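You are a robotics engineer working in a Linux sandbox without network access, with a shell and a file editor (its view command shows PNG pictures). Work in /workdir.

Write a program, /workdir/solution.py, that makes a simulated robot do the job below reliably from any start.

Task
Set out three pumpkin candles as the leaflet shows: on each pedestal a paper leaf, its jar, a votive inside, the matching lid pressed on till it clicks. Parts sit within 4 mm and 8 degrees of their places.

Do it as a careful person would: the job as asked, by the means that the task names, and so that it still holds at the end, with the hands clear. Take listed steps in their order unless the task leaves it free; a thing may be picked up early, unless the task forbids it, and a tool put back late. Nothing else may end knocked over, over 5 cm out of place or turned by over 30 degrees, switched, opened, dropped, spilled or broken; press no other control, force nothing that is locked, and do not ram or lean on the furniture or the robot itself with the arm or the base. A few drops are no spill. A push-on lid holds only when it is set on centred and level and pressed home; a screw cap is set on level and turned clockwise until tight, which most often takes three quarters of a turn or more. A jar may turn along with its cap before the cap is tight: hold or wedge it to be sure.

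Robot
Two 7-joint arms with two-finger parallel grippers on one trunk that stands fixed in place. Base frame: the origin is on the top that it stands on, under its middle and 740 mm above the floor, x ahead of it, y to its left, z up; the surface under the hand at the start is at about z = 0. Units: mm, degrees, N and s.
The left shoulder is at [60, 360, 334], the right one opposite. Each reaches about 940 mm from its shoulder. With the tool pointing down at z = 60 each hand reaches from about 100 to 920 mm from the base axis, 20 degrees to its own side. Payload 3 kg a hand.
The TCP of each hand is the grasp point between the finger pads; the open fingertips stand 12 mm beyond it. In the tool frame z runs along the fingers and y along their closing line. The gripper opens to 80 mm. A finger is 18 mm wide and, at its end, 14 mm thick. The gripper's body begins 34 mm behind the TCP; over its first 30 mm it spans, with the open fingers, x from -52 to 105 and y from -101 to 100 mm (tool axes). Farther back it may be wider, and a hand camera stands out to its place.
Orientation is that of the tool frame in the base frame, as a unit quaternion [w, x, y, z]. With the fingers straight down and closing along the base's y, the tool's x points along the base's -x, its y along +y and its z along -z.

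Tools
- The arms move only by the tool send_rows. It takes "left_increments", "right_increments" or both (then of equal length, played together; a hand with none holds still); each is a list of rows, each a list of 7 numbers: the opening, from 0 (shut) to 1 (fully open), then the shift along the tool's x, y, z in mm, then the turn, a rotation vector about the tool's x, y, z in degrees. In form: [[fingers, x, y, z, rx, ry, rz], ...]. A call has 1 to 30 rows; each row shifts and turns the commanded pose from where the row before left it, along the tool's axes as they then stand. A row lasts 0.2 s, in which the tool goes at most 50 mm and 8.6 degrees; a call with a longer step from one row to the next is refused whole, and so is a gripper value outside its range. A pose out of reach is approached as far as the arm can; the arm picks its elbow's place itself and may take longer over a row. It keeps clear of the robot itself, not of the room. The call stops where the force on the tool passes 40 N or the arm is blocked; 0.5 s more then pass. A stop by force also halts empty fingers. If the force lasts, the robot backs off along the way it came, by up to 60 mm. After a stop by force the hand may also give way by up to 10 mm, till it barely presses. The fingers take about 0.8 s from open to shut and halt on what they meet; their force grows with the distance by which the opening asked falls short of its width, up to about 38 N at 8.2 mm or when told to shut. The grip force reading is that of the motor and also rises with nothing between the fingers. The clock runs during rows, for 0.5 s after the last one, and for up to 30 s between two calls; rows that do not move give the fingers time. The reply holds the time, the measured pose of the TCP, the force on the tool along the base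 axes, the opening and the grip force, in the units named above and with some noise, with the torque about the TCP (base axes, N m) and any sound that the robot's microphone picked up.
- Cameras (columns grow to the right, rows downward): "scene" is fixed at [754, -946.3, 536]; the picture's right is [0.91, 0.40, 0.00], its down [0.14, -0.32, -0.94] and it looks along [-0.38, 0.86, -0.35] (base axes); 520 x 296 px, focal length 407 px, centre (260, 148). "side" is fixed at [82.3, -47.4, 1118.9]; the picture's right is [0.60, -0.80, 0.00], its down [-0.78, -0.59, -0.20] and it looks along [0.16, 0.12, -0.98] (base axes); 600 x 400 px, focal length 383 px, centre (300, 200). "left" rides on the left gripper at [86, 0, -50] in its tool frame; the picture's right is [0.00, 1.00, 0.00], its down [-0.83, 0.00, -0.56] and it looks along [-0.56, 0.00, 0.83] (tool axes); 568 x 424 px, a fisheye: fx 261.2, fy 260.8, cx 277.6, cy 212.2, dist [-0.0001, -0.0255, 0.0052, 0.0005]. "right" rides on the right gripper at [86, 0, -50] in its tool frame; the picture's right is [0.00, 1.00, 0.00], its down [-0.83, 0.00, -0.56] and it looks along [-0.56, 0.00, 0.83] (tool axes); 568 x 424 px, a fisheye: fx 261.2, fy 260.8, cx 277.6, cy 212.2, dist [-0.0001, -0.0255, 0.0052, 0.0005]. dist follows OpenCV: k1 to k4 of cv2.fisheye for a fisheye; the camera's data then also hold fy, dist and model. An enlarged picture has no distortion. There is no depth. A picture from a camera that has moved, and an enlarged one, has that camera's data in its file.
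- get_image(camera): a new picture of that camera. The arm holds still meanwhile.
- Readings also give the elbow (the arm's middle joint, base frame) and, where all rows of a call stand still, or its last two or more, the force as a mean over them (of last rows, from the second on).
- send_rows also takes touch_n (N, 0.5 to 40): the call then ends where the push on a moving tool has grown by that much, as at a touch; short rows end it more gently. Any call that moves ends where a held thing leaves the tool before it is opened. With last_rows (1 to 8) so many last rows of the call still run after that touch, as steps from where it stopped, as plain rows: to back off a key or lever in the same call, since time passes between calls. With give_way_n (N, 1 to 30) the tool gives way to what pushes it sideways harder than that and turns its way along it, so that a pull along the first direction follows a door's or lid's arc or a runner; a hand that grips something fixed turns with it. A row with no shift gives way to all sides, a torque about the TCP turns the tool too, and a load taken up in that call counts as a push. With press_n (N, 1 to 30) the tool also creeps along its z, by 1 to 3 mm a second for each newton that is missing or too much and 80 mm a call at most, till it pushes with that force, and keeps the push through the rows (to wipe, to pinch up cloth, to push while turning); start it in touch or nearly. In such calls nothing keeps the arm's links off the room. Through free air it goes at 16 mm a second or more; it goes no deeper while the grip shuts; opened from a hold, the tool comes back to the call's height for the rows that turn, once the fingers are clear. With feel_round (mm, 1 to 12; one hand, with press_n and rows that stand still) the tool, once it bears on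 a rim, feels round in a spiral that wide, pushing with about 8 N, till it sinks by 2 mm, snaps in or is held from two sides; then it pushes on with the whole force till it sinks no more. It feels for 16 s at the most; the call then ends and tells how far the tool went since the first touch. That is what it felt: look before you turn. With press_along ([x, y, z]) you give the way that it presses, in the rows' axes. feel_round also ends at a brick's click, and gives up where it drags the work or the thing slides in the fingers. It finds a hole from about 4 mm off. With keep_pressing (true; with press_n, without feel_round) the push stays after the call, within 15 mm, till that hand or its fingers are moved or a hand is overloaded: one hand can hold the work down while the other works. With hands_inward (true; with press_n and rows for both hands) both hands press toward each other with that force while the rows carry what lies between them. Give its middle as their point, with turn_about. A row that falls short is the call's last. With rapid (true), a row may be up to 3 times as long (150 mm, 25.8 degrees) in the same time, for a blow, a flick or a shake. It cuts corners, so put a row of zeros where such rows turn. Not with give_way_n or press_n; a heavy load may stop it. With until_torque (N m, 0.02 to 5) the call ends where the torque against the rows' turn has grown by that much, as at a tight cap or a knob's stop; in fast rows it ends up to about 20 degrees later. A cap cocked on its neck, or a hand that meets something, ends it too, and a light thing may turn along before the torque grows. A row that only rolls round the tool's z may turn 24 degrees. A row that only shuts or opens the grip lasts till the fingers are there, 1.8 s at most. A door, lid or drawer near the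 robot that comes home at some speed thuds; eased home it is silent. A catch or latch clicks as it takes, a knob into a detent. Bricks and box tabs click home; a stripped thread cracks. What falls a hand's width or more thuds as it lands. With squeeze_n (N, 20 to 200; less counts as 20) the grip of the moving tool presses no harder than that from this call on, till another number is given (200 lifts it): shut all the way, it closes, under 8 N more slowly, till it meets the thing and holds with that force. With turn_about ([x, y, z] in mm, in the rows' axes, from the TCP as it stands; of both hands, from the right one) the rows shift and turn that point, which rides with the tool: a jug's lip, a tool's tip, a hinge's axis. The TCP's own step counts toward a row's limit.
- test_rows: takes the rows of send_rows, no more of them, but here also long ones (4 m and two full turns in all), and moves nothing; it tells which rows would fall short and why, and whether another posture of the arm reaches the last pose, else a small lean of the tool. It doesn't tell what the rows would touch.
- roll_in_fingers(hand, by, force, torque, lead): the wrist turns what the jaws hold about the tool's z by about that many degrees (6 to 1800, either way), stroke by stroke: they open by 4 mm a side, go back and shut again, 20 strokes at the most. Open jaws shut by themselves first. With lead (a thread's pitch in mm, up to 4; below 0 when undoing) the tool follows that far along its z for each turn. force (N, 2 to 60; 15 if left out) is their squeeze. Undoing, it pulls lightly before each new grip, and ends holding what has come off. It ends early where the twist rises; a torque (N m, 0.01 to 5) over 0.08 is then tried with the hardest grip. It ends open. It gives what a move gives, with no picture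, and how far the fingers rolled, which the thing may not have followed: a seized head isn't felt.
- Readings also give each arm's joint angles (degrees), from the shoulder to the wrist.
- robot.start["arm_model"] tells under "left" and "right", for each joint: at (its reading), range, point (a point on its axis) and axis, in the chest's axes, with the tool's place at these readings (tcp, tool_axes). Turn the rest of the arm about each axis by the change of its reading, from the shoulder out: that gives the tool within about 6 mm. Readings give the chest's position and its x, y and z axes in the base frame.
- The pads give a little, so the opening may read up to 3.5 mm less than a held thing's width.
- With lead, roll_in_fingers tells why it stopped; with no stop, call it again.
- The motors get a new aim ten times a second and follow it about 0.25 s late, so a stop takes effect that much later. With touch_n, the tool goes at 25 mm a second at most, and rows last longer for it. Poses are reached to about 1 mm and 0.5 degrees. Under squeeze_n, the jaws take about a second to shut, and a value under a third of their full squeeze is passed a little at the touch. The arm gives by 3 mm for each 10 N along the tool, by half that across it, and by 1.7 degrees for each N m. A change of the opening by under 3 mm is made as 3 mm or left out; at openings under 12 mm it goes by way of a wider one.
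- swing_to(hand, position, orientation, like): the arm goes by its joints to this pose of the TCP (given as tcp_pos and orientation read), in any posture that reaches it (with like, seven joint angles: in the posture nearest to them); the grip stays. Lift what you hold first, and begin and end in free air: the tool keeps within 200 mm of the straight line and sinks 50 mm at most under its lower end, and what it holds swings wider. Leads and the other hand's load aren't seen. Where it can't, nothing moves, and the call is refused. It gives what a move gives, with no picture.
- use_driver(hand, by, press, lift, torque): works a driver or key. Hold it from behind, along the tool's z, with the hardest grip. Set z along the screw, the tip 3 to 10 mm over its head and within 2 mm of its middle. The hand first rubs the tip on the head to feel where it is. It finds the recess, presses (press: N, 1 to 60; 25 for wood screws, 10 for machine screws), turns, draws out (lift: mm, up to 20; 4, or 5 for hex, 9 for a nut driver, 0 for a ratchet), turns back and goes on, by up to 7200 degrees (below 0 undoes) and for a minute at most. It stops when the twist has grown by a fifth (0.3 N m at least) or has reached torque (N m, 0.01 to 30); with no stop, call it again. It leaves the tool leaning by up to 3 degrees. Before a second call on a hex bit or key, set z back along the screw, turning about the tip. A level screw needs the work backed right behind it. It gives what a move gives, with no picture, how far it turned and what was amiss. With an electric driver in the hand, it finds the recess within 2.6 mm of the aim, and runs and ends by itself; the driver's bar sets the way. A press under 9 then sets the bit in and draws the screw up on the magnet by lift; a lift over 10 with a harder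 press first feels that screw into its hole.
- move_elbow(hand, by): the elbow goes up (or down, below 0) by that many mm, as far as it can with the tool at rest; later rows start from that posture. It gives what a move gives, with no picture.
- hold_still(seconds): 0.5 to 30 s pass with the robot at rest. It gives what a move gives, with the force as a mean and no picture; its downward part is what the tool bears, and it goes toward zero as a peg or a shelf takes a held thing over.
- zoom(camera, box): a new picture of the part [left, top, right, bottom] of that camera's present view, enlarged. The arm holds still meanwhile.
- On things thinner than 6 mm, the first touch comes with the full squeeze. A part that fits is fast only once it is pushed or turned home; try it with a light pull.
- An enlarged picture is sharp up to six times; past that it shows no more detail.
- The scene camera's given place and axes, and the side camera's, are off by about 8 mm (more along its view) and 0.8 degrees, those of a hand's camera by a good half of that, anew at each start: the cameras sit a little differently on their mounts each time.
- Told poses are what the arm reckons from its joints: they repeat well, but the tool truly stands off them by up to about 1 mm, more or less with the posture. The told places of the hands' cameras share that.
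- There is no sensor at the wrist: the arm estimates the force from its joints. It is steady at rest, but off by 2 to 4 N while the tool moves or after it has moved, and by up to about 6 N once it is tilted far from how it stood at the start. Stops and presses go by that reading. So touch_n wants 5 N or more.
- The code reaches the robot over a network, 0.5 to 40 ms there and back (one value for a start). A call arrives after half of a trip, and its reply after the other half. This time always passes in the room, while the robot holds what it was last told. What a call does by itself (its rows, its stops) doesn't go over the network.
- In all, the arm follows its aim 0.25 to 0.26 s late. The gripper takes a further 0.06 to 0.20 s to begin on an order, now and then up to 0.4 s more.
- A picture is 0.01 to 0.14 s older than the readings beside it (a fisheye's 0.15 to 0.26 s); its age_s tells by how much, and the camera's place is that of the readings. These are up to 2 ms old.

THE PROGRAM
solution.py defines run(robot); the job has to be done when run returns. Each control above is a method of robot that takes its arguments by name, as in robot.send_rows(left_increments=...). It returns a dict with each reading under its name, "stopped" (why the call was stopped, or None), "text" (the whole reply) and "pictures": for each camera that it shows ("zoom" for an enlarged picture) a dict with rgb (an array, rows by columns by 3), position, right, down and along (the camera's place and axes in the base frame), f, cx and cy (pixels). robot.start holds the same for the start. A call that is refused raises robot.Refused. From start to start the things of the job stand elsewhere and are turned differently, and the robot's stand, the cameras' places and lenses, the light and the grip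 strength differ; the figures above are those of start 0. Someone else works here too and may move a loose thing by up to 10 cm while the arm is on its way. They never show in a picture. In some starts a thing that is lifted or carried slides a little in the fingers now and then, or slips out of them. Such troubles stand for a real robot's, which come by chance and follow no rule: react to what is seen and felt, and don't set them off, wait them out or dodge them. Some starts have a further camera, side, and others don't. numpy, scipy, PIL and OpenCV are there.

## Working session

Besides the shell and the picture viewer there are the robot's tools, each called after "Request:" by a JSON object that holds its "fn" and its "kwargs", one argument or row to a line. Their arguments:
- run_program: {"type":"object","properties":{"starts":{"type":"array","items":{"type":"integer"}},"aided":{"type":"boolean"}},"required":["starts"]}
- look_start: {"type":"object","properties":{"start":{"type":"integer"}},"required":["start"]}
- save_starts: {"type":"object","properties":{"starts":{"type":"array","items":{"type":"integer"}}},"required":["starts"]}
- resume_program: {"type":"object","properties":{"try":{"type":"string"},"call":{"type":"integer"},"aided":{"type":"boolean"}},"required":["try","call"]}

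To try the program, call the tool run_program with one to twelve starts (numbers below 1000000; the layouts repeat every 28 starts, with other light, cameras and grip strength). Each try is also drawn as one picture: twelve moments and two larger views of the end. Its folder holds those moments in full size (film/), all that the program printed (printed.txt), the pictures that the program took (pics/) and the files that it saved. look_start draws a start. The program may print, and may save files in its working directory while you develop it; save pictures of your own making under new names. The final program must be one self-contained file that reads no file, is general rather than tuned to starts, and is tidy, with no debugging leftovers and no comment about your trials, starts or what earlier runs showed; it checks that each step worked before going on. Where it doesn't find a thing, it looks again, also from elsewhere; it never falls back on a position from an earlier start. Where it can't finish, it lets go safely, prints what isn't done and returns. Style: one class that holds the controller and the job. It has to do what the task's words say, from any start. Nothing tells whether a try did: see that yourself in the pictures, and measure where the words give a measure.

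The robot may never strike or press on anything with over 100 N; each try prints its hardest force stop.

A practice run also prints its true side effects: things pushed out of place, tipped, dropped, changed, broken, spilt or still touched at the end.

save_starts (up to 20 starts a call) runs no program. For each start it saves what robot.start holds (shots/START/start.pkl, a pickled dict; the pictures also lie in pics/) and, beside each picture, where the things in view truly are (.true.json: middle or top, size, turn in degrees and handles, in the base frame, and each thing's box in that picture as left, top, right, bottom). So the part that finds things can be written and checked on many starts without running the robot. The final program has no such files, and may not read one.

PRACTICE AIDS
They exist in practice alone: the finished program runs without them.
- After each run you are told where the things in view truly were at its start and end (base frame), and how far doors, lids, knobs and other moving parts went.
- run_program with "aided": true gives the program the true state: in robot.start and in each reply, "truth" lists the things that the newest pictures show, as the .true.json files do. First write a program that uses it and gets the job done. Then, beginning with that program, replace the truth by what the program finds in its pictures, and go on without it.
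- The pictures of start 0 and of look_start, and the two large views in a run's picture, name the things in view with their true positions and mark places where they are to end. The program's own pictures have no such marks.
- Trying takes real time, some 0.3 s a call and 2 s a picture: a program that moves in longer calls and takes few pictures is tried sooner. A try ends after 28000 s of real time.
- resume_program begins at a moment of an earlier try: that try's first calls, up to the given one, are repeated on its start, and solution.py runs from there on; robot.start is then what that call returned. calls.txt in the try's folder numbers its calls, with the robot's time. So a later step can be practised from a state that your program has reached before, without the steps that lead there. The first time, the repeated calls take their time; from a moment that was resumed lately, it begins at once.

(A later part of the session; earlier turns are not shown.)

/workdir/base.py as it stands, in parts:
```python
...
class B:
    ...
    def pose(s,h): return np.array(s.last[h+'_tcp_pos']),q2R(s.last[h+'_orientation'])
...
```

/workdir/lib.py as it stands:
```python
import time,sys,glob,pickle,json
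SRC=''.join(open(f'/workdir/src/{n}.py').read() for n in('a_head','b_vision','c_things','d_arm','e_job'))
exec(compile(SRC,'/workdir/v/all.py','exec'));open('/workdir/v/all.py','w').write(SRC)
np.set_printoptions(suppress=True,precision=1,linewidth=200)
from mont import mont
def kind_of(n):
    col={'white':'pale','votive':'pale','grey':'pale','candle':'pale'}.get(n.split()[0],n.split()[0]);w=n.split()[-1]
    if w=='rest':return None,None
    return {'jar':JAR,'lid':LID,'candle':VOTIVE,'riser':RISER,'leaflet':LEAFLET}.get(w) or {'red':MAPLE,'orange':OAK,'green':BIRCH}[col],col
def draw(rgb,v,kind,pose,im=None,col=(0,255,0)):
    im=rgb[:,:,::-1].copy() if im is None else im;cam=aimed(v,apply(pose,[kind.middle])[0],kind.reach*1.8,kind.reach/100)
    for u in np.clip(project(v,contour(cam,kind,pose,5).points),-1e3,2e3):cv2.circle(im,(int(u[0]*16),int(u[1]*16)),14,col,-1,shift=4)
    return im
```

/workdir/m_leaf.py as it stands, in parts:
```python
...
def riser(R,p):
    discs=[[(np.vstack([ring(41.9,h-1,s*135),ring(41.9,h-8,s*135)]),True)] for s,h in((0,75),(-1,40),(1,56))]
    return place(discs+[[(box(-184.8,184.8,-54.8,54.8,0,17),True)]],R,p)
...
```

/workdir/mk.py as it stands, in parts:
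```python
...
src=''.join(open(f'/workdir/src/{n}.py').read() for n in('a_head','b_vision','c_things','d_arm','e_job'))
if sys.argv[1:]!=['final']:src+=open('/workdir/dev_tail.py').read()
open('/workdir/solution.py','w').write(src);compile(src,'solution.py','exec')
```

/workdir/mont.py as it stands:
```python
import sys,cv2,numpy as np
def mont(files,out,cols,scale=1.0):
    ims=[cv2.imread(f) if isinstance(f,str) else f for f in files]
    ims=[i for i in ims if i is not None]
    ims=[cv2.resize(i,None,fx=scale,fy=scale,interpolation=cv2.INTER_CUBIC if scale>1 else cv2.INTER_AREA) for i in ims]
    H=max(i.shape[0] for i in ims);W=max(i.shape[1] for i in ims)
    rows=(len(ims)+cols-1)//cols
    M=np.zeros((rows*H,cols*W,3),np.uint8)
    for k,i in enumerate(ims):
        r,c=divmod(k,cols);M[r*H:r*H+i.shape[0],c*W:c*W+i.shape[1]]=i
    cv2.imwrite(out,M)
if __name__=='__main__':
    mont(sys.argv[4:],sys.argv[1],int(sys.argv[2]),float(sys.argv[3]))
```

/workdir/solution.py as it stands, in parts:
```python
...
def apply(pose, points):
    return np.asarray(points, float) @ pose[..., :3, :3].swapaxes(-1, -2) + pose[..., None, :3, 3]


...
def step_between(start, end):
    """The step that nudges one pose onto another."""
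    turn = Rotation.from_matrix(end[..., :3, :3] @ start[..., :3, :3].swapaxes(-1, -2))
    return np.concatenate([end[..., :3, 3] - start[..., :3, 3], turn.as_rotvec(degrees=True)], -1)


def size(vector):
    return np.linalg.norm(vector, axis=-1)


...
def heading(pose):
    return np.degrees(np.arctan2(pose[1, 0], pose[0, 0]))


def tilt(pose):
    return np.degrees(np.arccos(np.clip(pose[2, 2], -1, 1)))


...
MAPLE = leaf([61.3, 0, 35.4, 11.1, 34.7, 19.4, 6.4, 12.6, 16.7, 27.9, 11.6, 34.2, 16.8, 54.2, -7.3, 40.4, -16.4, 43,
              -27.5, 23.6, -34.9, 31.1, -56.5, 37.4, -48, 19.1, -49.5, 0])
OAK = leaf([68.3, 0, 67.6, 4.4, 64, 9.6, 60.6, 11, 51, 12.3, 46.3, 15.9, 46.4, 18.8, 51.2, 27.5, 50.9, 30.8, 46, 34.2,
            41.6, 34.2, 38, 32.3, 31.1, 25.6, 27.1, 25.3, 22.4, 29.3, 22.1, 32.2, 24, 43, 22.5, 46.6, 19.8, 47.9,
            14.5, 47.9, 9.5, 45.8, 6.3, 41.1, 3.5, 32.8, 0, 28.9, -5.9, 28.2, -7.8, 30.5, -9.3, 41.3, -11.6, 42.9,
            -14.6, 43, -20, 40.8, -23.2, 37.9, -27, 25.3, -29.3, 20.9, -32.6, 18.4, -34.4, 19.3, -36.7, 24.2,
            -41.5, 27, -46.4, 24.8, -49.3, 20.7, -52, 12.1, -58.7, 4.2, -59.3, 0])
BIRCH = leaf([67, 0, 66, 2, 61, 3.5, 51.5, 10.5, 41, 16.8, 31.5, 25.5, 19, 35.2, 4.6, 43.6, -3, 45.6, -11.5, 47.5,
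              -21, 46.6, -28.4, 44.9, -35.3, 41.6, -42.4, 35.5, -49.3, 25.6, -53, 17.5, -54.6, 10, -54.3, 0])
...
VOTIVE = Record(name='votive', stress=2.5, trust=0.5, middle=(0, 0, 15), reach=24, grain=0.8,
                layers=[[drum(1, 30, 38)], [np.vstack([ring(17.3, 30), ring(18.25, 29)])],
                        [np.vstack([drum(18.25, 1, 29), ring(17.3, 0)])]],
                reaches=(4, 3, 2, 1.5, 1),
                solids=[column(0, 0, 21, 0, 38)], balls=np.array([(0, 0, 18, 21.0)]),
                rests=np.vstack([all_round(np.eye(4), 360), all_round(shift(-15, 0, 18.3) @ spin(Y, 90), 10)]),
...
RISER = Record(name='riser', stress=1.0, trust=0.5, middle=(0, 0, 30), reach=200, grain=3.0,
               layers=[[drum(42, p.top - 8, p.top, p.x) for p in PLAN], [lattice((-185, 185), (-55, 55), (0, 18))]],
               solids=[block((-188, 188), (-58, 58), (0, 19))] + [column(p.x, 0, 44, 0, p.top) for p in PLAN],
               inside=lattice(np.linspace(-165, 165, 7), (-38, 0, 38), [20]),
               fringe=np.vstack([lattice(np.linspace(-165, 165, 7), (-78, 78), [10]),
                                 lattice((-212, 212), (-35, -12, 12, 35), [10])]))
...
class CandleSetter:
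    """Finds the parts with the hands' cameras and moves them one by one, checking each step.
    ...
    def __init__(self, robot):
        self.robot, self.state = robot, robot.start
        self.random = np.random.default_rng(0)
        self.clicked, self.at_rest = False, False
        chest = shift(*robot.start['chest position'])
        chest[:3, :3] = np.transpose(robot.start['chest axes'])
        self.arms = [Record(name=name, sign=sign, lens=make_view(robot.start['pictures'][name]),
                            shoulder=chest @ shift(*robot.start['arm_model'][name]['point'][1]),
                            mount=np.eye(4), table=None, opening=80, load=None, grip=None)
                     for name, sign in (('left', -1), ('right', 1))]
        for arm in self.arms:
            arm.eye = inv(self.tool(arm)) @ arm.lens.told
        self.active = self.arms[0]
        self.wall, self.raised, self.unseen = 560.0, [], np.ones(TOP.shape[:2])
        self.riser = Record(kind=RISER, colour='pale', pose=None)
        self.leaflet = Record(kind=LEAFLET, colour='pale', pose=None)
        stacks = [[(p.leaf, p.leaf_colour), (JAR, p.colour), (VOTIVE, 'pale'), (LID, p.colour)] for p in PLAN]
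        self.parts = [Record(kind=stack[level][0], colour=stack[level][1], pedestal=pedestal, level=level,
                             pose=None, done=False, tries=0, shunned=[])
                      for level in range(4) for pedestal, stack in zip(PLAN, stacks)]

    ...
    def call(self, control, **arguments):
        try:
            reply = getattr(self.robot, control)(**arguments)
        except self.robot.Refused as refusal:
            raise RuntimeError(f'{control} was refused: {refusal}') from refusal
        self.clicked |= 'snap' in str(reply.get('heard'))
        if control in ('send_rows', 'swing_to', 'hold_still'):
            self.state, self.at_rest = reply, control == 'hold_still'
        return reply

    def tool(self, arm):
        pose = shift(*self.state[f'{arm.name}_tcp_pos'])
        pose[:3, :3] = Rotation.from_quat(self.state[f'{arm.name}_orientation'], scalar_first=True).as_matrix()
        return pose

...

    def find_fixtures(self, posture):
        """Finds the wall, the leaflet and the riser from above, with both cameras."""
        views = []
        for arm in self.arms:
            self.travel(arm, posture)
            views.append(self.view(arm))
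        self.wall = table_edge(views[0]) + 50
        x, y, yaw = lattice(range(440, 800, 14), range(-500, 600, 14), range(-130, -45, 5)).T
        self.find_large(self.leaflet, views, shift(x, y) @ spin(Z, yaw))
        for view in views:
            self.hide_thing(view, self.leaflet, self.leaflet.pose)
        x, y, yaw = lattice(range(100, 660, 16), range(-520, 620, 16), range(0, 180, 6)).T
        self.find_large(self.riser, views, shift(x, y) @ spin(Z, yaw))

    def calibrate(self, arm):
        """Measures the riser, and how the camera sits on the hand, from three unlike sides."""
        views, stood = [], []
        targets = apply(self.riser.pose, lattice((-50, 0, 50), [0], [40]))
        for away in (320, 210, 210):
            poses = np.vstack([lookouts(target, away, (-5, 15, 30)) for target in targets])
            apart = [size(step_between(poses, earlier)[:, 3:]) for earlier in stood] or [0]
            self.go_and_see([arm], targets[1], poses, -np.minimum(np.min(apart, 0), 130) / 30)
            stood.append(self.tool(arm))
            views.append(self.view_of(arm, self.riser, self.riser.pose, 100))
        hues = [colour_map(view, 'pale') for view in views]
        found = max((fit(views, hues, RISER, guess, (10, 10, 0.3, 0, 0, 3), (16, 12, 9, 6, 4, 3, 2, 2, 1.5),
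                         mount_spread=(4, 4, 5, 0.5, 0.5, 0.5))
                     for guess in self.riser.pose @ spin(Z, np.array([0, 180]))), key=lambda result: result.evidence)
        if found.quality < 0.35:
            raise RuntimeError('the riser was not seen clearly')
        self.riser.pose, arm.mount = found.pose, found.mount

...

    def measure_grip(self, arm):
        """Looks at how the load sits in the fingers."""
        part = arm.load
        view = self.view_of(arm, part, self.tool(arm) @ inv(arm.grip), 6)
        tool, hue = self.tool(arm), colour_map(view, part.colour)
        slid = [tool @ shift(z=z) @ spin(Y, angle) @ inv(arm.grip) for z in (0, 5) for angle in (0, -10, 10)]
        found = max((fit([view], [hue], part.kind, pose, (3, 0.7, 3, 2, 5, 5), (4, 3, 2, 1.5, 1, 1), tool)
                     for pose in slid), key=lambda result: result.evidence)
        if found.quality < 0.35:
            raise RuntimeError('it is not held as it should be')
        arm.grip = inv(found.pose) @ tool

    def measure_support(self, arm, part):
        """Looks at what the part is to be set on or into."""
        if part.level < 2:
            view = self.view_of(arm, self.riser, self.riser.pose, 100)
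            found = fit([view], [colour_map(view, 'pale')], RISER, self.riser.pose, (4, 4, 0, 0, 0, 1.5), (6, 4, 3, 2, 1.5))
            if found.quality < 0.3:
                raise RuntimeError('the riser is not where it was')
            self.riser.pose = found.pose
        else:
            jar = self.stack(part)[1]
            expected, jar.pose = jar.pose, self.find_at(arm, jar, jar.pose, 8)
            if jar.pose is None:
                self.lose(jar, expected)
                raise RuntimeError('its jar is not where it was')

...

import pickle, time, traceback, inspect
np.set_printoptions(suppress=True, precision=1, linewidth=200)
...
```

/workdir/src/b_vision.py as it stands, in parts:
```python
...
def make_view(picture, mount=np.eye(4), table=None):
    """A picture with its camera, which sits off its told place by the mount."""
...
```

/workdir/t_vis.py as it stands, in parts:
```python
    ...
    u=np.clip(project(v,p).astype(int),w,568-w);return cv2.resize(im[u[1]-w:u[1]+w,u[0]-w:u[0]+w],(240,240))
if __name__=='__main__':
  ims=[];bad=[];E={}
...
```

Request:
{"fn": "run_program", "kwargs": {
  "starts": [0],
  "aided": true
}}

```text
start 0: the program ran to its end; ended at 721 s after 617 calls; force stops 0; side effects: none; picture: runs/011_start0/film.png
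truly, at the start (base frame, mm): grey candle riser middle [307.0, 115.0, 38.0], turned -82.0 degrees; red maple paper leaf middle [457.0, 587.0, 25.0], turned 130.0 degrees; white pumpkin jar middle [160.0, 246.0, 24.0], turned 56.0 degrees; votive candle middle [123.0, 124.0, 19.0], turned 7.0 degrees; orange oak paper leaf middle [89.0, 584.0, 23.0], turned 135.0 degrees; blue pumpkin jar middle [526.0, -145.0, 24.0], turned 133.0 degrees; votive candle middle [156.0, -117.0, 19.0], turned -82.0 degrees; green birch paper leaf middle [210.0, 399.0, 14.0], turned -90.0 degrees; orange pumpkin jar middle [431.0, 440.0, 24.0], turned 61.0 degrees; votive candle middle [296.0, -121.0, 19.0], turned 30.0 degrees; white jar lid middle [491.0, 211.0, 25.0], turned 132.0 degrees; blue jar lid middle [628.0, -141.0, 25.0], turned 16.0 degrees; orange jar lid middle [473.0, -10.0, 25.0], turned 5.0 degrees; candle leaflet middle [660.0, 176.0, 133.0], turned -94.0 degrees
truly, at the end (base frame, mm): grey candle riser middle [307.0, 115.0, 38.0], turned -82.0 degrees; red maple paper leaf middle [282.0, 249.0, 54.0], turned 173.0 degrees; white pumpkin jar middle [285.0, 250.0, 65.0], turned 100.0 degrees; votive candle middle [309.0, 113.0, 101.0], turned -68.0 degrees; orange oak paper leaf middle [305.0, 115.0, 89.0], turned -164.0 degrees; blue pumpkin jar middle [307.0, 113.0, 100.0], turned -118.0 degrees; votive candle middle [285.0, 250.0, 66.0], turned -78.0 degrees; green birch paper leaf middle [322.0, -19.0, 70.0], turned -153.0 degrees; orange pumpkin jar middle [326.0, -17.0, 81.0], turned -44.0 degrees; votive candle middle [327.0, -17.0, 82.0], turned 10.0 degrees; white jar lid middle [285.0, 250.0, 107.0], turned -81.0 degrees; blue jar lid middle [307.0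, 113.0, 142.0], turned -81.0 degrees; orange jar lid middle [473.0, -10.0, 25.0], turned 5.0 degrees
green leaf: the way down is not clear
green leaf: it sits 3.0 mm and 4 degrees off its place
orange leaf: the way down is not clear
orange leaf: swing_to was refused: it found no way there; nothing moved
orange leaf: it sits 3.7 mm and 3 degrees off its place
orange leaf: it sits 3.5 mm and 1 degrees off its place
white jar: the way down is not clear
orange jar: it sits 3.6 mm and 0 degrees off its place
orange jar: it sits 6.3 mm and 1 degrees off its place
orange jar: it sits 3.6 mm and 2 degrees off its place
orange jar: it sits 2.8 mm and 3 degrees off its place
white lid: it sits 1.6 mm and 2 degrees off its place
orange lid: it lies otherwise than it seemed
orange lid: it lies otherwise than it seemed
orange lid: it lies otherwise than it seemed
blue lid: it sits 3.2 mm and 10 degrees off its place
orange lid: it lies otherwise than it seemed
orange lid: it lies otherwise than it seemed
orange lid: it lies otherwise than it seemed
orange lid: it lies otherwise than it seemed
orange lid: it lies otherwise than it seemed
orange lid: it lies otherwise than it seemed
orange lid: it lies otherwise than it seemed
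Not done: orange lid
```

View /workdir/runs/011_start0/film.png

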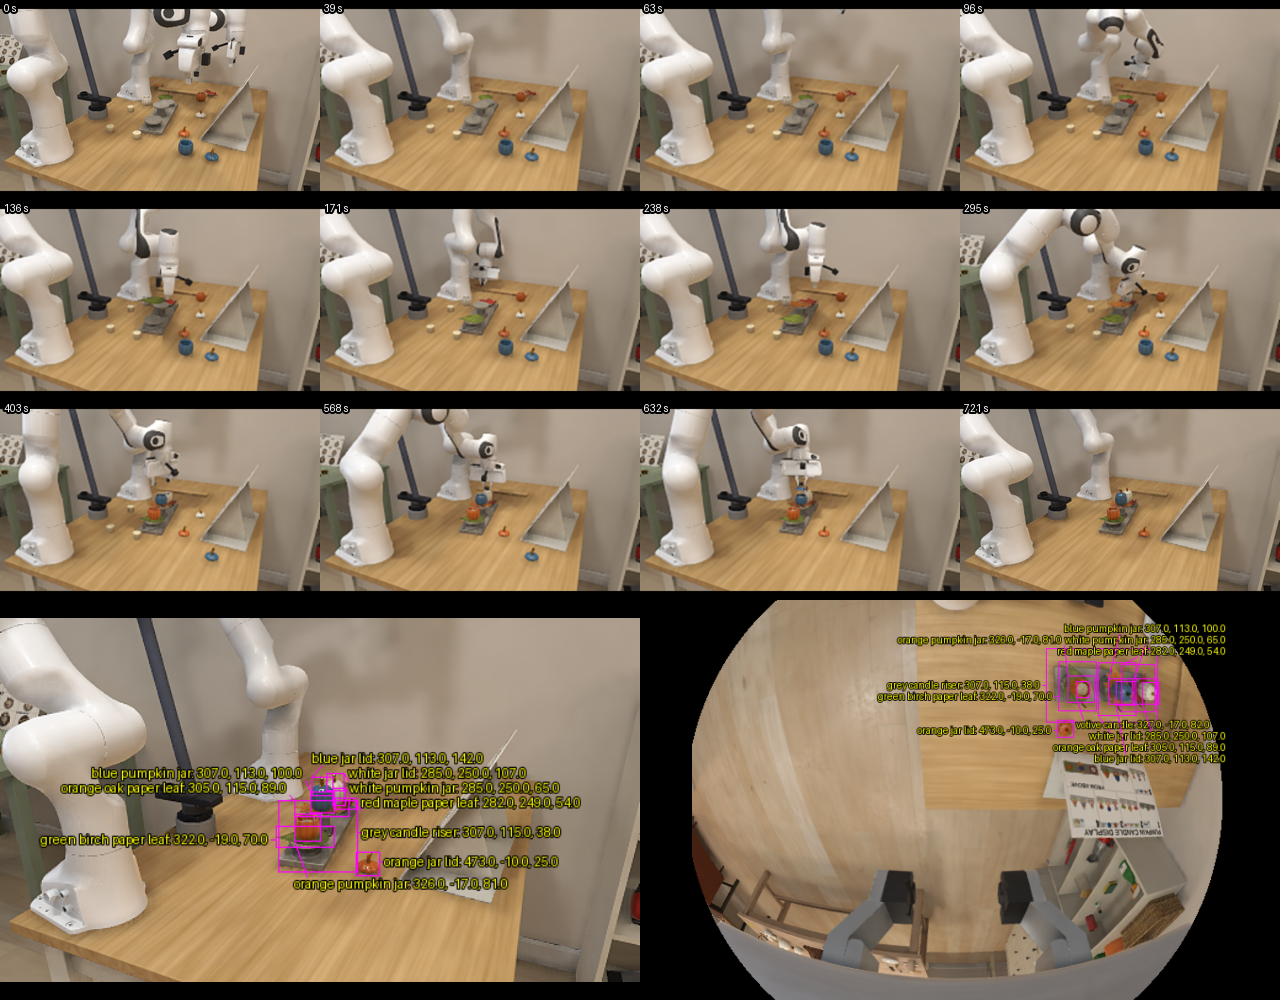

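```bash
cd /workdir; ls runs/011_start0; ls runs/011_start0/pics | wc -l; ls runs/011_start0/pics | head -30 | tr '\n' ' '; du -sh runs/011_start0; python - <<'EOF'
import pickle
L=pickle.load(open('runs/011_start0/log.pkl','rb'))
print(len(L))
for i,(n,k,r) in enumerate(L):
    if n in('zoom','get_image'):print(i,n,end='; ')
    if i>60:break
for i,(n,k,r) in enumerate(L):
    if n=='test_rows' and 'every row' not in r['text']:print(i,r['text'])
    if isinstance(r,str):print(i,r,k)
z=[r for n,k,r in L if n=='zoom'][20];print(z['truth'][:2])
EOF
```

```text
calls.txt
film
film.png
log.pkl
pics
printed.txt
solution.py
246
000_left.json 000_left.png 000_right.json 000_right.png 000_scene.json 000_scene.png 000_side.json 000_side.png 007_left.json 007_left.png 011_right.json 011_right.png 015_right.json 015_right.png 018_right.json 018_right.png 023_right.json 023_right.png 028_right.json 028_right.png 029_zoom.json 029_zoom.png 030_zoom.json 030_zoom.png 031_zoom.json 031_zoom.png 032_zoom.json 032_zoom.png 034_zoom.json 034_zoom.png 52M	runs/011_start0
618
6 get_image; 10 get_image; 13 get_image; 16 get_image; 20 get_image; 24 get_image; 25 zoom; 26 zoom; 27 zoom; 28 zoom; 29 zoom; 30 zoom; 31 zoom; 32 zoom; 36 get_image; 39 get_image; 42 get_image; 46 get_image; 47 zoom; 48 zoom; 49 zoom; 50 zoom; 51 zoom; 56 zoom; 153 it found no way there; nothing moved {'hand': 'left', 'position': [341.02489479880876, 145.35107154466834, 182.68770541552306], 'orientation': [0.03950353123296038, 0.9554773739913017, -0.14426051907020185, 0.2543449654473401], 'like': [-20.40955118293576, -22.945946615199226, 46.75238541160997, 162.2131487463795, -108.43874253367649, -11.652081036882052, -57.0]}
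242 right hand would fall short: row 2, 3 (row 2: the arm would meet the robot's body; short by 12.0 mm and 0.0 degrees; no clear posture reaches the last pose from here; it does with the tool turned by [0.0, 15.0, 0.0] degrees about the base axes)
[{'name': 'grey candle riser', 'centre': [307.0, 115.0, 38.0], 'size': [370.0, 110.0, 75.0], 'yaw': -82.0, 'tilt': 0, 'foot_top_z': [0.0, 75.0]}, {'name': 'red maple paper leaf', 'centre': [282.0, 249.0, 54.0], 'size': [122.0, 109.0, 28.0], 'yaw': 173.0, 'tilt': 0, 'foot_top_z': [40.0, 68.0]}]
```

```bash
cd /workdir; cat > dev_tail.py <<'EOF'


import pickle, time, traceback, copy
class Tap:
    def __init__(s, robot):
        s.robot, s.start, s.Refused = robot, robot.start, robot.Refused; s.log = []; s.keep('start', {}, robot.start)
    def keep(s, name, k, r):
        s.log.append((name, k, {**r, 'pictures': {c: {a: b for a, b in p.items() if a != 'rgb'} for c, p in r.get('pictures', {}).items()}} if isinstance(r, dict) else str(r)))
    def __getattr__(s, name):
        def call(**k):
            try: r = getattr(s.robot, name)(**k)
            except s.Refused as e: s.keep(name, k, e); raise
            s.keep(name, k, r); return r
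        return call
EVENTS = []
def snap(c):
    T = [c.riser, c.leaflet] + c.parts
    ix = lambda t: next((i for i, o in enumerate(T) if o is t), None)
    return copy.deepcopy(dict(n=len(c.robot.log), cpu=time.process_time(), wall=c.wall, active=c.active.name,
        things=[{k: v for k, v in vars(t).items() if k not in ('kind', 'pedestal', 'shunned')} for t in T],
        arms=[{**{k: v for k, v in vars(a).items() if k not in ('lens', 'load')}, 'load': ix(a.load)} for a in c.arms]))
def traced(name):
    f = getattr(CandleSetter, name)
    def g(c, *a, **k):
        T = [c.riser, c.leaflet] + c.parts
        def enc(x):
            for i, o in enumerate(T):
                if o is x: return ('T', i)
            for i, o in enumerate(c.arms):
                if o is x: return ('A', i)
            return copy.deepcopy(x) if isinstance(x, (np.ndarray, int, float, str)) else None
        e = dict(name=name, args=[enc(x) for x in a], kw={n: enc(x) for n, x in k.items()}, before=snap(c)); EVENTS.append(e)
        try: r = f(c, *a, **k); e['result'] = enc(r); return r
        except RuntimeError as x: e['error'] = str(x); raise
        finally: e['after'] = snap(c)
    setattr(CandleSetter, name, g)
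for _n in ('find_at', 'measure_grip', 'measure_support', 'calibrate', 'scan', 'find_fixtures', 'advance', 'pick', 'place', 'descend', 'press', 'plan', 'inspect', 'seek'):
    if hasattr(CandleSetter, _n): traced(_n)
def run(robot):
    tap = Tap(robot)
    try: CandleSetter(tap).run()
    except Exception: print(traceback.format_exc()[-900:])
    finally: pickle.dump((tap.log, EVENTS), open('log.pkl', 'wb'))
EOF
cat > rp.py <<'EOF'
"""replay helpers"""
from lib import *
import os
class Run:
    def __init__(s,name):
        s.dir=name if os.path.isdir(str(name)) else glob.glob(f'runs/{name}*')[0]
        d=pickle.load(open(s.dir+'/log.pkl','rb'));s.log,s.events=d if isinstance(d,tuple) else (d,[])
        files=sorted(f for f in glob.glob(s.dir+'/pics/*.png') if not os.path.basename(f).startswith('000'))
        s.file=dict(zip([i for i,(n,k,r) in enumerate(s.log) if n in('zoom','get_image') and isinstance(r,dict)],files))
    def reply(s,i):
        n,k,r=s.log[i]
        if isinstance(r,str):return r
        return {**r,'pictures':{c:{**p,'rgb':cv2.imread(s.file[i] if i else f'{s.dir}/pics/000_{c}.png')[:,:,::-1]} for c,p in r['pictures'].items()}}
    def truth(s,i,thing,near=None):
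        """true record of a thing, from the newest picture up to call i"""
        for j in range(min(i,len(s.log))-1,-1,-1):
            r=s.log[j][2]
            if isinstance(r,dict) and r.get('pictures') and 'truth' in r:
                c=[t for t in r['truth'] if kind_of(t['name'])[0] is thing.kind and kind_of(t['name'])[1]==thing.colour]
                if c:return min(c,key=lambda t:0 if near is None else size(np.array(t['centre'])-near[:3,3]))
                if near is not None and thing.kind is not RISER:return None
    def setter(s,snap,cls=None):
        c=(cls or CandleSetter)(Player(s,snap['n']));T=[c.riser,c.leaflet]+c.parts;c.T=T
        for t,d in zip(T,snap['things']):vars(t).update(pickle.loads(pickle.dumps(d)))
        for a,d in zip(c.arms,snap['arms']):vars(a).update({**d,'load':None if d['load'] is None else T[d['load']]})
        c.wall=snap['wall'];c.active=c.arms[snap['active']=='right']
        for n,k,r in s.log[:snap['n']]:
            if n in('send_rows','swing_to','hold_still') and isinstance(r,dict):c.state,c.at_rest=r,n=='hold_still'
        return c
    def args(s,c,e):return [(c.T if x[0]=='T' else c.arms)[x[1]] if isinstance(x,tuple) else x for x in e['args']]
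class Refused(Exception):pass
class Player:
    Refused=Refused
    def __init__(s,run,n=1):s.run,s.n,s.start=run,n,run.reply(0)
    def __getattr__(s,name):
        def call(**k):
            ok=(name,) if name not in('zoom','get_image') else('zoom','get_image')
            while s.run.log[s.n][0] not in ok:s.n+=1
            r=s.run.reply(s.n);s.n+=1
            if isinstance(r,str):raise Refused(r)
            if len(ok)>1:s.last=p=next(iter(r['pictures'].values()));r['pictures']={c:p for c in('zoom','left','right')}
            return r
        return call
MID={'leaf':14,'jar':24,'votive':19,'lid':25,'riser':37.5,'leaflet':133}
def err(thing,pose,t):
    if pose is None:return 'None'
    if t is None:return 'no truth'
    k=thing.kind;x={id(MAPLE):.6,id(OAK):-.8,id(BIRCH):1}.get(id(k),0)
    d=apply(pose,[(x,0,MID[k.name])])[0]-t['centre'];per=360/len(getattr(k,'turns',[0]))
    y=0 if k is VOTIVE else (heading(pose)-t['yaw']+per/2)%per-per/2
    return f"{d[0]:5.1f}{d[1]:5.1f}{d[2]:5.1f} y{y:5.1f} t{tilt(pose):3.0f}/{t['tilt']:.0f}"
def nm(t):return t.colour[:3]+t.kind.name[:3]
def report(R,only=None):
    for e in R.events:
        n=e['name']
        if only and n not in only:continue
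        if n in('advance','plan','pick','place','descend','seek','press'):
            if 'error' in e and n=='advance':print('     !!',e['error'])
            continue
        c=R.setter(e['after']);a=R.args(c,e);i=e['after']['n'];h=f"{i:4d} {n[:9]:9s} {a[0].name[0] if a and hasattr(a[0],'name') else ' '}"
        if n=='find_at':print(h,nm(a[1]),err(a[1],e.get('result'),R.truth(i,a[1],a[2])))
        elif n=='measure_grip':
            p=a[0].load;P=c.tool(a[0])@inv(a[0].grip);t=R.truth(i,p,P);g=e['before']['arms'][a[0].name=='right']['grip']
            print(h,nm(p),err(p,P,t),'| blind',err(p,c.tool(a[0])@inv(g),t),e.get('error',''))
        elif n in('calibrate','find_fixtures') or n=='measure_support' and a[1].level<2:
            print(h,'riser ',err(c.riser,c.riser.pose,R.truth(i,c.riser)),step_between(np.eye(4),a[0].mount).round(2) if n=='calibrate' else '',e.get('error',''))
        elif n=='scan':
            for t,b in zip(c.T,e['before']['things']):
                if b['pose'] is None and t.pose is not None:print(h,nm(t),err(t,t.pose,R.truth(i,t)) if t.kind is not VOTIVE else t.pose[:3,3])
if __name__=='__main__':report(Run(sys.argv[1]),sys.argv[2:])
EOF
cat > conv.py <<'EOF'
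from rp import *
R=Run('011');ns={};src=open(R.dir+'/solution.py').read();src=src[:src.index('import pickle, time, traceback')]+open('dev_tail.py').read()
exec(src,ns);os.chdir('/tmp');R.dir='/workdir/'+R.dir;R.file={k:'/workdir/'+v for k,v in R.file.items()};t=time.time();ns['run'](Player(R));print(time.time()-t);os.replace('/tmp/log.pkl',R.dir+'/log.pkl')
EOF
python conv.py | tail -2; python rp.py 011
```

```text
Not done: orange lid
56.1123321056366
  11 find_fixt   riser   -2.0  2.0 -0.5 y  0.1 t  0/0  
  21 calibrate r riser    0.7  0.3 -0.5 y  0.2 t  0/0 [ 0.1  1.8 -2.2 -0.1 -0.4 -0.3] 
  33 scan      r blujar  -0.3  0.9 -0.0 y -0.8 t  0/0
  33 scan      r palvot [ 155.3 -115.6    0. ]
  33 scan      r palvot [ 295.5 -120.    -0. ]
  33 scan      r palvot [123.4 125.2   0. ]
  33 scan      r pallid   0.3  0.1 -0.0 y -0.3 t  0/0
  33 scan      r oralid   0.2  0.5 -0.0 y -2.1 t  0/0
  33 scan      r blulid  -0.1  0.5 -0.1 y -0.6 t  0/0
  43 calibrate l riser    0.8 -0.2 -0.5 y  0.0 t  0/0 [-0.  -1.6  2.  -0.2 -0.1 -0.1] 
  52 scan      l redlea   2.3  3.0 -1.1 y -0.3 t 14/14
  52 scan      l grelea   0.0  3.8  1.1 y  0.7 t  3/0
  52 scan      l oralea  -2.7  5.3 -1.0 y -0.5 t  9/9
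  52 scan      l paljar  -0.6  1.9  0.0 y -0.9 t  0/0
  52 scan      l orajar   0.4  1.6 -0.0 y -0.1 t  0/0
  57 find_at   l redlea   1.9  0.8  2.3 y -0.5 t 14/14
  66 measure_g l redlea   0.9  0.0  2.4 y -0.6 t  2/1 | blind   0.7  1.2  0.9 y -2.1 t  0/1 
  67 measure_s l riser    0.1 -0.3 -0.5 y  0.0 t  0/0  
  75 find_at   l redlea   1.1 -0.1  0.1 y  0.2 t  0/0
     !! the way down is not clear
  81 find_at   l grelea   0.4 -0.3 -0.9 y  0.3 t  1/0
     !! it sits 3.0 mm and 4 degrees off its place
  86 find_at   l grelea   0.3  0.5 -0.9 y -0.0 t  2/0
  99 measure_g l grelea  -2.5 -0.0 -0.8 y  1.0 t  4/4 | blind   0.3 -0.3  0.1 y -0.0 t  0/4 
 100 measure_s l riser    0.8  1.7 -0.5 y -0.0 t  0/0  
 108 find_at   l grelea   0.4  0.6  0.1 y  0.3 t  0/0
 112 find_at   l grelea   1.0  0.2  0.6 y  0.2 t  1/0
 121 measure_g l grelea   0.0 -0.2  1.0 y  0.0 t  0/1 | blind   0.7  0.4  0.2 y  1.1 t  0/1 
 122 measure_s l riser    0.8  0.2 -0.5 y  0.6 t  0/0  
 130 find_at   l grelea   0.2 -0.3  0.1 y -0.3 t  0/0
     !! the way down is not clear
 138 find_at   l oralea  -0.3  1.2  2.0 y -0.1 t  9/9
     !! swing_to was refused: it found no way there; nothing moved
 145 find_at   l oralea  -0.1  1.3  2.3 y -0.2 t  9/9
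     !! it sits 3.7 mm and 3 degrees off its place
 160 measure_g l oralea  -0.5 -1.7  0.7 y -0.2 t  2/3 | blind   0.0 -1.2  3.2 y  0.1 t  0/3 
 168 find_at   l oralea   0.1 -1.2  0.1 y -0.6 t  0/0
 172 find_at   l oralea   1.4  0.7  1.9 y -0.4 t  0/0
 182 measure_g l oralea   1.9 -0.2  1.7 y -0.2 t  1/0 | blind   2.4 -0.1  1.3 y -0.2 t  0/0 
 183 measure_s l riser    0.4  0.0 -0.5 y  0.2 t  0/0  
 191 find_at   l oralea  -0.6 -0.4  0.1 y  0.0 t  0/0
     !! it sits 3.5 mm and 1 degrees off its place
 195 find_at   l oralea   0.4 -0.0  1.0 y  0.0 t  0/0
 204 measure_g l oralea   0.8  0.2  1.3 y -0.5 t  1/0 | blind   1.1  0.5  0.8 y  0.0 t  0/0 
 205 measure_s l riser    0.4 -0.0 -0.5 y  0.1 t  0/0  
 213 find_at   l oralea   0.1 -0.1  0.1 y  0.1 t  0/0
 217 find_at   l oralea   1.1  0.3  1.1 y  0.1 t  0/0
 226 measure_g l oralea   2.2  0.4 -5.2 y  1.6 t  1/0 | blind   1.5  0.1  1.5 y  0.1 t  0/0 
 227 measure_s l riser    0.3  0.1 -0.5 y  0.1 t  0/0  
 235 find_at   l oralea   0.4 -0.3  0.1 y -0.1 t  0/0
     !! the way down is not clear
 242 find_at   r paljar   0.8  1.5  0.1 y -1.6 t  0/0
 248 find_at   r paljar   1.3 -0.6  0.2 y -0.1 t  0/0
 257 measure_g r paljar   2.1 -0.2  1.0 y  0.3 t  0/0 | blind   0.6  0.1 -0.1 y  0.3 t  0/0 
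 258 measure_s r riser    0.4 -0.3 -0.5 y  0.4 t  0/0  
 266 find_at   r paljar   1.9  0.1  0.2 y -0.5 t  0/0
     !! it sits 3.6 mm and 0 degrees off its place
 273 find_at   l orajar   0.1  0.2  0.1 y -0.3 t  0/0
 283 measure_g l orajar   1.3  0.2  1.0 y -0.6 t 10/0 | blind  -0.2 -0.5 -0.1 y -0.5 t  0/0 
 284 measure_s l riser    1.4  0.6 -0.5 y  0.0 t  0/0  
 292 find_at   l orajar   2.2  0.9  0.1 y -0.6 t  0/0
     !! it sits 6.3 mm and 1 degrees off its place
 299 find_at   r orajar   0.1  0.2  0.2 y -0.9 t  0/0
 308 measure_g r orajar  -0.0  1.3 -3.6 y -0.7 t 12/0 | blind  -0.2 -0.1 -0.0 y -0.9 t  0/0 
 309 measure_s r riser    0.9  1.4 -0.5 y -0.1 t  0/0  
 317 find_at   r orajar  -0.1  0.6  0.0 y -0.6 t  0/0
     !! it sits 3.6 mm and 2 degrees off its place
 321 find_at   r orajar  -0.2  0.1  0.1 y  0.6 t  0/0
 330 measure_g r orajar  -0.4  0.3 -5.3 y -0.2 t 10/0 | blind  -0.1  0.2 -0.1 y  0.1 t  0/0 
 331 measure_s r riser    0.6  1.6 -0.5 y -0.0 t  0/0  
 339 find_at   r orajar  -0.5  0.3  0.0 y  3.4 t  0/0
 343 find_at   r blujar  -0.7  1.0  0.1 y -1.3 t  0/0
 352 measure_g r blujar   1.5 -0.4  0.5 y -2.4 t  2/0 | blind  -0.5  0.6  0.6 y -1.9 t  0/0 
 353 measure_s r riser    0.0  0.6 -0.5 y  0.0 t  0/0  
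 361 find_at   r blujar   1.5  0.3  0.1 y -0.7 t  0/0
     !! it sits 2.8 mm and 3 degrees off its place
 365 find_at   r orajar  -0.4  0.5  0.1 y  3.4 t  0/0
 374 measure_g r orajar   1.3  1.8 -6.1 y  3.2 t 10/0 | blind   0.6 -0.3  0.2 y  3.1 t  0/0 
 375 measure_s r riser   -0.1  0.8 -0.5 y  0.2 t  0/0  
 383 find_at   r orajar   0.0 -0.1  0.1 y  1.2 t  0/0
 387 find_at   r orajar   0.1 -0.1  0.2 y -0.7 t  0/0
 396 measure_g r orajar   0.2  0.8 -1.1 y -1.9 t  8/0 | blind   0.6 -0.4 -0.4 y -1.0 t  0/0 
 397 measure_s r riser    0.5  1.4 -0.5 y  0.1 t  0/0  
 405 find_at   r orajar  -0.3 -0.3  0.1 y  0.1 t  0/0
 412 find_at   l palvot   0.2  0.1  0.2 y  0.0 t  0/0
 422 measure_g l palvot   0.8 -0.1  1.9 y  0.0 t  1/0 | blind  -0.0 -0.6  0.4 y  0.0 t  0/0 
 423 find_at   l paljar   1.1 -0.1  0.2 y  0.4 t  0/0
 431 find_at   l palvot   0.8  0.1  0.2 y  0.0 t  0/0
 435 find_at   l palvot   0.3 -0.1  0.1 y  0.0 t  0/0
 444 measure_g l palvot   1.0 -0.7  1.4 y  0.0 t  2/0 | blind   0.0 -0.2  0.3 y  0.0 t  0/0 
 445 find_at   l orajar   0.8 -0.0  0.1 y -1.7 t  0/0
 453 find_at   l palvot   0.9  0.9  0.0 y  0.0 t  0/0
 460 find_at   r palvot   1.1  0.2  0.0 y  0.0 t  0/0
 469 measure_g r palvot   0.2 -0.6  1.6 y  0.0 t  4/0 | blind   0.5 -1.4 -0.1 y  0.0 t  0/0 
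 470 find_at   r blujar   0.9  0.3  0.2 y -1.9 t  0/0
 478 find_at   r palvot   0.6 -0.1  0.0 y  0.0 t  0/0
     !! it sits 1.6 mm and 2 degrees off its place
 482 find_at   r pallid   0.7  2.3  0.1 y -0.3 t  0/0
 491 measure_g r pallid  -0.2 -1.5  1.8 y -2.4 t  7/1 | blind   0.5 -1.2  0.0 y -0.8 t  0/1 
 492 find_at   r paljar  -0.0  0.2  0.3 y -0.2 t  0/0
 502 find_at   r pallid   0.6 -0.3 -1.0 y -4.7 t  0/0
 506 find_at   r pallid   0.3  0.1 -0.9 y -1.9 t  1/0
 515 measure_g r pallid   0.2 -0.7  0.1 y -1.0 t  2/1 | blind  -0.0  0.1 -1.1 y -1.7 t  0/1 
 516 find_at   r paljar   0.4  0.4  0.4 y -1.3 t  0/0
 525 find_at   r pallid   0.1 -0.9  0.1 y -0.8 t  0/0
     !! it lies otherwise than it seemed
 529 find_at   r oralid   1.5  0.0 -0.1 y 35.1 t  0/0
     !! it lies otherwise than it seemed
 533 find_at   r oralid   2.2  1.2 -0.1 y -1.0 t  0/0
     !! it lies otherwise than it seemed
 537 find_at   r oralid   1.9  0.3 -0.2 y 34.2 t  0/0
     !! it sits 3.2 mm and 10 degrees off its place
 543 find_at   r blulid   1.6  0.8 -0.2 y -1.5 t  0/0
 554 measure_g r blulid   0.5 -1.8 -0.8 y -7.5 t 11/4 | blind   0.9 -1.1 -1.3 y -6.1 t  0/4 
 555 find_at   r blujar   0.6  0.4  0.2 y -1.3 t  0/0
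 565 find_at   r blulid  -0.2  0.3 -1.0 y -0.1 t  0/0
 569 find_at   r blulid  -0.1 -0.5 -1.2 y -2.1 t  0/0
 578 measure_g r blulid  -0.0 -0.9 -0.2 y -0.8 t  2/0 | blind  -0.0 -0.7 -1.3 y -1.9 t  0/0 
 579 find_at   r blujar   0.0 -0.3  0.2 y -1.4 t  0/0
 588 find_at   r blulid   0.2 -1.1 -0.2 y -1.4 t  0/0
     !! it lies otherwise than it seemed
 592 find_at   r oralid   1.9  1.1 -0.2 y -0.8 t  0/0
     !! it lies otherwise than it seemed
 596 find_at   r oralid   1.6  0.3 -0.2 y 34.3 t  1/0
     !! it lies otherwise than it seemed
 600 find_at   r oralid   2.1  1.2 -0.3 y -1.2 t  1/0
     !! it lies otherwise than it seemed
 604 find_at   r oralid   1.7  0.3 -0.3 y 33.9 t  1/0
     !! it lies otherwise than it seemed
 608 find_at   r oralid   2.2  1.1 -0.4 y -0.8 t  1/0
     !! it lies otherwise than it seemed
 612 find_at   r oralid   1.9  0.4 -0.4 y 33.8 t  1/0
     !! it lies otherwise than it seemed
 616 find_at   r oralid   2.3  1.0 -0.4 y -1.6 t  1/0
```

```bash
cd /workdir; cat >> rp.py <<'EOF'
def moves(R,a,b):
    for i in range(a,b):
        n,k,r=R.log[i]
        if isinstance(r,str):print(i,n,'REFUSED',r);continue
        if n not in('send_rows','swing_to','test_rows'):continue
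        if n=='test_rows':print(i,r['text'][:150]);continue
        h=k.get('hand') or ('left' if 'left_increments' in k else 'right')
        print(i,n[:5],h[0],len(k.get(h+'_increments',[])),{a:b for a,b in k.items() if a in('touch_n','press_n','feel_round','squeeze_n')},np.array(r[h+'_tcp_pos']),'F',np.array(r[h+'_contact_force']),'w',r[h+'_gripper_width'],r['stopped'] or '',r.get('heard') or '')
EOF
python - <<'EOF'
import re
s=open('/workdir/rp.py').read();l="if __name__=='__main__':report(Run(sys.argv[1]),sys.argv[2:])\n"
open('/workdir/rp.py','w').write(s.replace(l,'')+l)
EOF
python - <<'EOF'
import os;os.chdir('/workdir');import sys;sys.path.insert(0,'.')
from rp import *
R=Run('011')
moves(R,57,75);print();moves(R,172,191);print();moves(R,482,502);print();moves(R,543,566)
print(R.log[497][2]['text'][-400:])
EOF
```

```text
57 every row is in reach
58 send_ l 3 {} [497.8 544.1  63.6] F [-0.3  1.8  0.9] w 31.6  
59 send_ l 2 {'touch_n': 8} [498.2 543.4  40.7] F [-0.5 -0.5  3. ] w 31.6  
60 send_ l 2 {'touch_n': 8} [497.5 544.   32.3] F [1.2 0.  0.5] w 31.6  
61 send_ l 1 {'squeeze_n': 20} [497.8 543.9  33.3] F [-0.8  1.6  0. ] w 3.5  
62 send_ l 5 {} [520.  537.6 119.1] F [ 0.   1.8 -1.3] w 3.5  
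63 swing l 0 {} [358.1 239.7 151.7] F [ 0.   0.5 -0.7] w 3.5  
67 every row is in reach
68 send_ l 4 {} [342.  241.4  94.4] F [ 0.1 -0.2  0.6] w 3.5  
69 send_ l 2 {'touch_n': 8} [341.2 240.7  70.6] F [-1.3  0.9  1.8] w 3.5  
70 send_ l 6 {'touch_n': 6} [342.  241.3  65. ] F [1.  0.9 0.1] w 3.5 stopped in row 6 (left hand): the force on the tool changed by as much as was asked; the commanded pose now lies on the row's line, as far along as the tool got 
71 send_ l 1 {} [342.  241.3  65. ] F [0.9 0.9 0. ] w 31.3  
72 send_ l 5 {} [354.6 239.2 152.1] F [-1.2  1.7 -1.9] w 31.3  

172 every row is in reach
173 send_ l 3 {} [ 376.1 -259.4   53.3] F [-1.8  2.3  0. ] w 31.3  
174 send_ l 2 {'touch_n': 8} [ 376.4 -259.6   31.1] F [-0.8  0.8  0.5] w 31.3  
175 send_ l 2 {'touch_n': 8} [ 375.8 -260.    23.4] F [-1.3  1.  -0.1] w 31.3  
176 send_ l 1 {'squeeze_n': 20} [ 375.7 -260.    23.3] F [-1.3  1.   0. ] w 3.5  
177 send_ l 6 {} [ 376.2 -259.9  113.4] F [-0.8  0.6 -1. ] w 3.5  
178 swing l 0 {} [411.6 -74.6 185.4] F [-0.8  0.1 -0.9] w 3.5  
179 swing l 0 {} [369.8 136.9 186. ] F [0.4 0.5 0.1] w 3.5  
183 every row is in reach
184 send_ l 4 {} [369.6 135.8 126.1] F [ 0.3  0.8 -0.4] w 3.5  
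185 send_ l 2 {'touch_n': 8} [369.9 135.5 101.8] F [-0.9  1.5  1. ] w 3.5  
186 send_ l 6 {'touch_n': 6} [372.4 135.5  92.9] F [1.8 0.3 4.9] w 3.5  
187 send_ l 1 {} [372.4 135.6  92.8] F [-0.4  0.9  0.5] w 31.3  
188 send_ l 5 {} [368.5 136.2 183.6] F [ 0.7 -0.1 -0.7] w 31.3  

482 every row is in reach
483 send_ r 4 {} [491.5 213.6  66.4] F [ 0.7  2.  -0.4] w 36.5  
484 send_ r 2 {'touch_n': 8} [491.8 213.3  42.7] F [-1.   1.2 -0.3] w 36.5  
485 send_ r 2 {'touch_n': 8} [491.3 213.2  36.7] F [-0.6  0.2 -0.2] w 36.5  
486 send_ r 1 {'squeeze_n': 200} [491.8 213.7  36.8] F [-0.3  0.5  0.5] w 8.4  
487 send_ r 5 {} [491.6 213.3 126. ] F [1.4 0.7 0. ] w 8.4  
488 swing r 0 {} [286.2 248.6 209.1] F [1.5 1.2 0. ] w 8.4  
492 every row is in reach
493 send_ r 4 {} [285.1 250.4 146.8] F [ 0.7  1.  -0.3] w 8.4  
494 send_ r 2 {'touch_n': 8} [285.5 250.4 124. ] F [1.2 0.1 0.7] w 8.4  
495 send_ r 7 {'touch_n': 6} [285.7 251.9 122.5] F [ 1.6 -1.1  0.6] w 8.4 stopped in row 5 (right hand): the force on the tool changed by as much as was asked; the commanded pose now lies on the row's line, as far along as the tool got 
496 send_ r 6 {'press_n': 18} [286.  252.8 120.6] F [-0.2 -1.1 17.2] w 8.4  
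497 send_ r 6 {'press_n': 26, 'feel_round': 3} [283.5 253.8 120.5] F [ 3.  -0.1  8.6] w 8.4  
498 send_ r 1 {} [283.2 254.  121.3] F [ 1.6  0.9 -1.2] w 36.5  
499 send_ r 5 {} [284.3 257.5 200.7] F [ 1.8  1.2 -1.4] w 36.5  

543 every row is in reach
544 send_ r 4 {} [ 630.4 -139.8   67.9] F [-0.5  1.3  0.4] w 36.5  
545 send_ r 2 {'touch_n': 8} [ 629.1 -140.1   44.5] F [-0.5  1.8 -0.3] w 36.5  
546 send_ r 2 {'touch_n': 8} [ 630.  -140.    39.3] F [0.  1.  0.9] w 36.5  
547 send_ r 1 {'squeeze_n': 200} [ 630.  -139.8   39.7] F [0.1 2.  2.4] w 8.4  
548 send_ r 5 {} [ 616.4 -149.1  125.5] F [-0.8  1.  -0.7] w 8.4  
549 swing r 0 {} [ 616.4 -149.9  245.7] F [-0.4 -0.1 -1.7] w 8.4  
550 swing r 0 {} [480.   28.4 235.6] F [ 0.8  0.3 -0.5] w 8.4  
551 swing r 0 {} [299.9 130.9 244.6] F [ 0.8  0.8 -0.7] w 8.4  
555 every row is in reach
556 send_ r 3 {} [306.5 118.8 186.4] F [ 1.4 -0.4 -1.5] w 8.4  
557 send_ r 2 {'touch_n': 8} [306.4 119.1 162.8] F [ 2.3 -0.5 -0.8] w 8.4  
558 send_ r 6 {'touch_n': 6} [306.7 119.8 160.8] F [ 2.7 -0.5  1. ] w 8.4 stopped in row 4 (right hand): the force on the tool changed by as much as was asked; the commanded pose now lies on the row's line, as far along as the tool got 
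559 send_ r 6 {'press_n': 18} [306.9 122.6 159.6] F [ 2.  -1.5 17.7] w 8.4  
560 send_ r 6 {'press_n': 26, 'feel_round': 3} [305.8 121.6 158.6] F [ 3.2 -0.7  8. ] w 8.4  
561 send_ r 1 {} [306.  122.  159.3] F [ 2.  -1.3 -0.5] w 36.5  
562 send_ r 5 {} [294.5 142.4 236.6] F [ 2.1  0.8 -0.5] w 36.5  
565 send_ r 1 {} [294.9 142.2 236.3] F [ 1.9  0.7 -0.6] w 36.5  
.03, -0.04]
right_gripper_width: 8.4
right_grasp_force: 37.9
right_joint angles: [59.9, 36.9, 12.3, 97.2, -12.7, 53.5, -21.6]
right_elbow: [172.0, -131.0, 538.0]
right joints allow a turn about the tool's z of: [160.0, -210.0]
the right tool went since the first touch: [-2.4, 0.9, -0.1]
chest position: [0.0, -0.0, 334.1]
chest axes: [[1.0, 0.0, 0.0001], [0.0, 1.0, 0.0001], [-0.0001, -0.0001, 1.0]]
```

```bash
cd /workdir; python - <<'EOF'
from rp import *
R=Run('011');ims=[]
for e in R.events:
    i=e['after']['n']
    if (e['name']=='find_at' and i in(529,533,482,543,266,191)) or (e['name']=='measure_grip' and i in(283,308,491,554,182,99)):
        c=R.setter(e['after']);a=R.args(c,e);p=R.reply(i-1)['pictures'];p=next(iter(p.values()));v=make_view(p,a[0].mount)
        k,P=(a[1].kind,e['result']) if e['name']=='find_at' else (a[0].load.kind,c.tool(a[0])@inv(a[0].grip))
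        im=cv2.resize(draw(p['rgb'],v,k,P),(400,400));cv2.putText(im,str(i),(5,20),0,.7,(255,255,255),2);ims.append(im)
mont(ims,'v/a.png',4)
EOF
```

```text
(no output)
```

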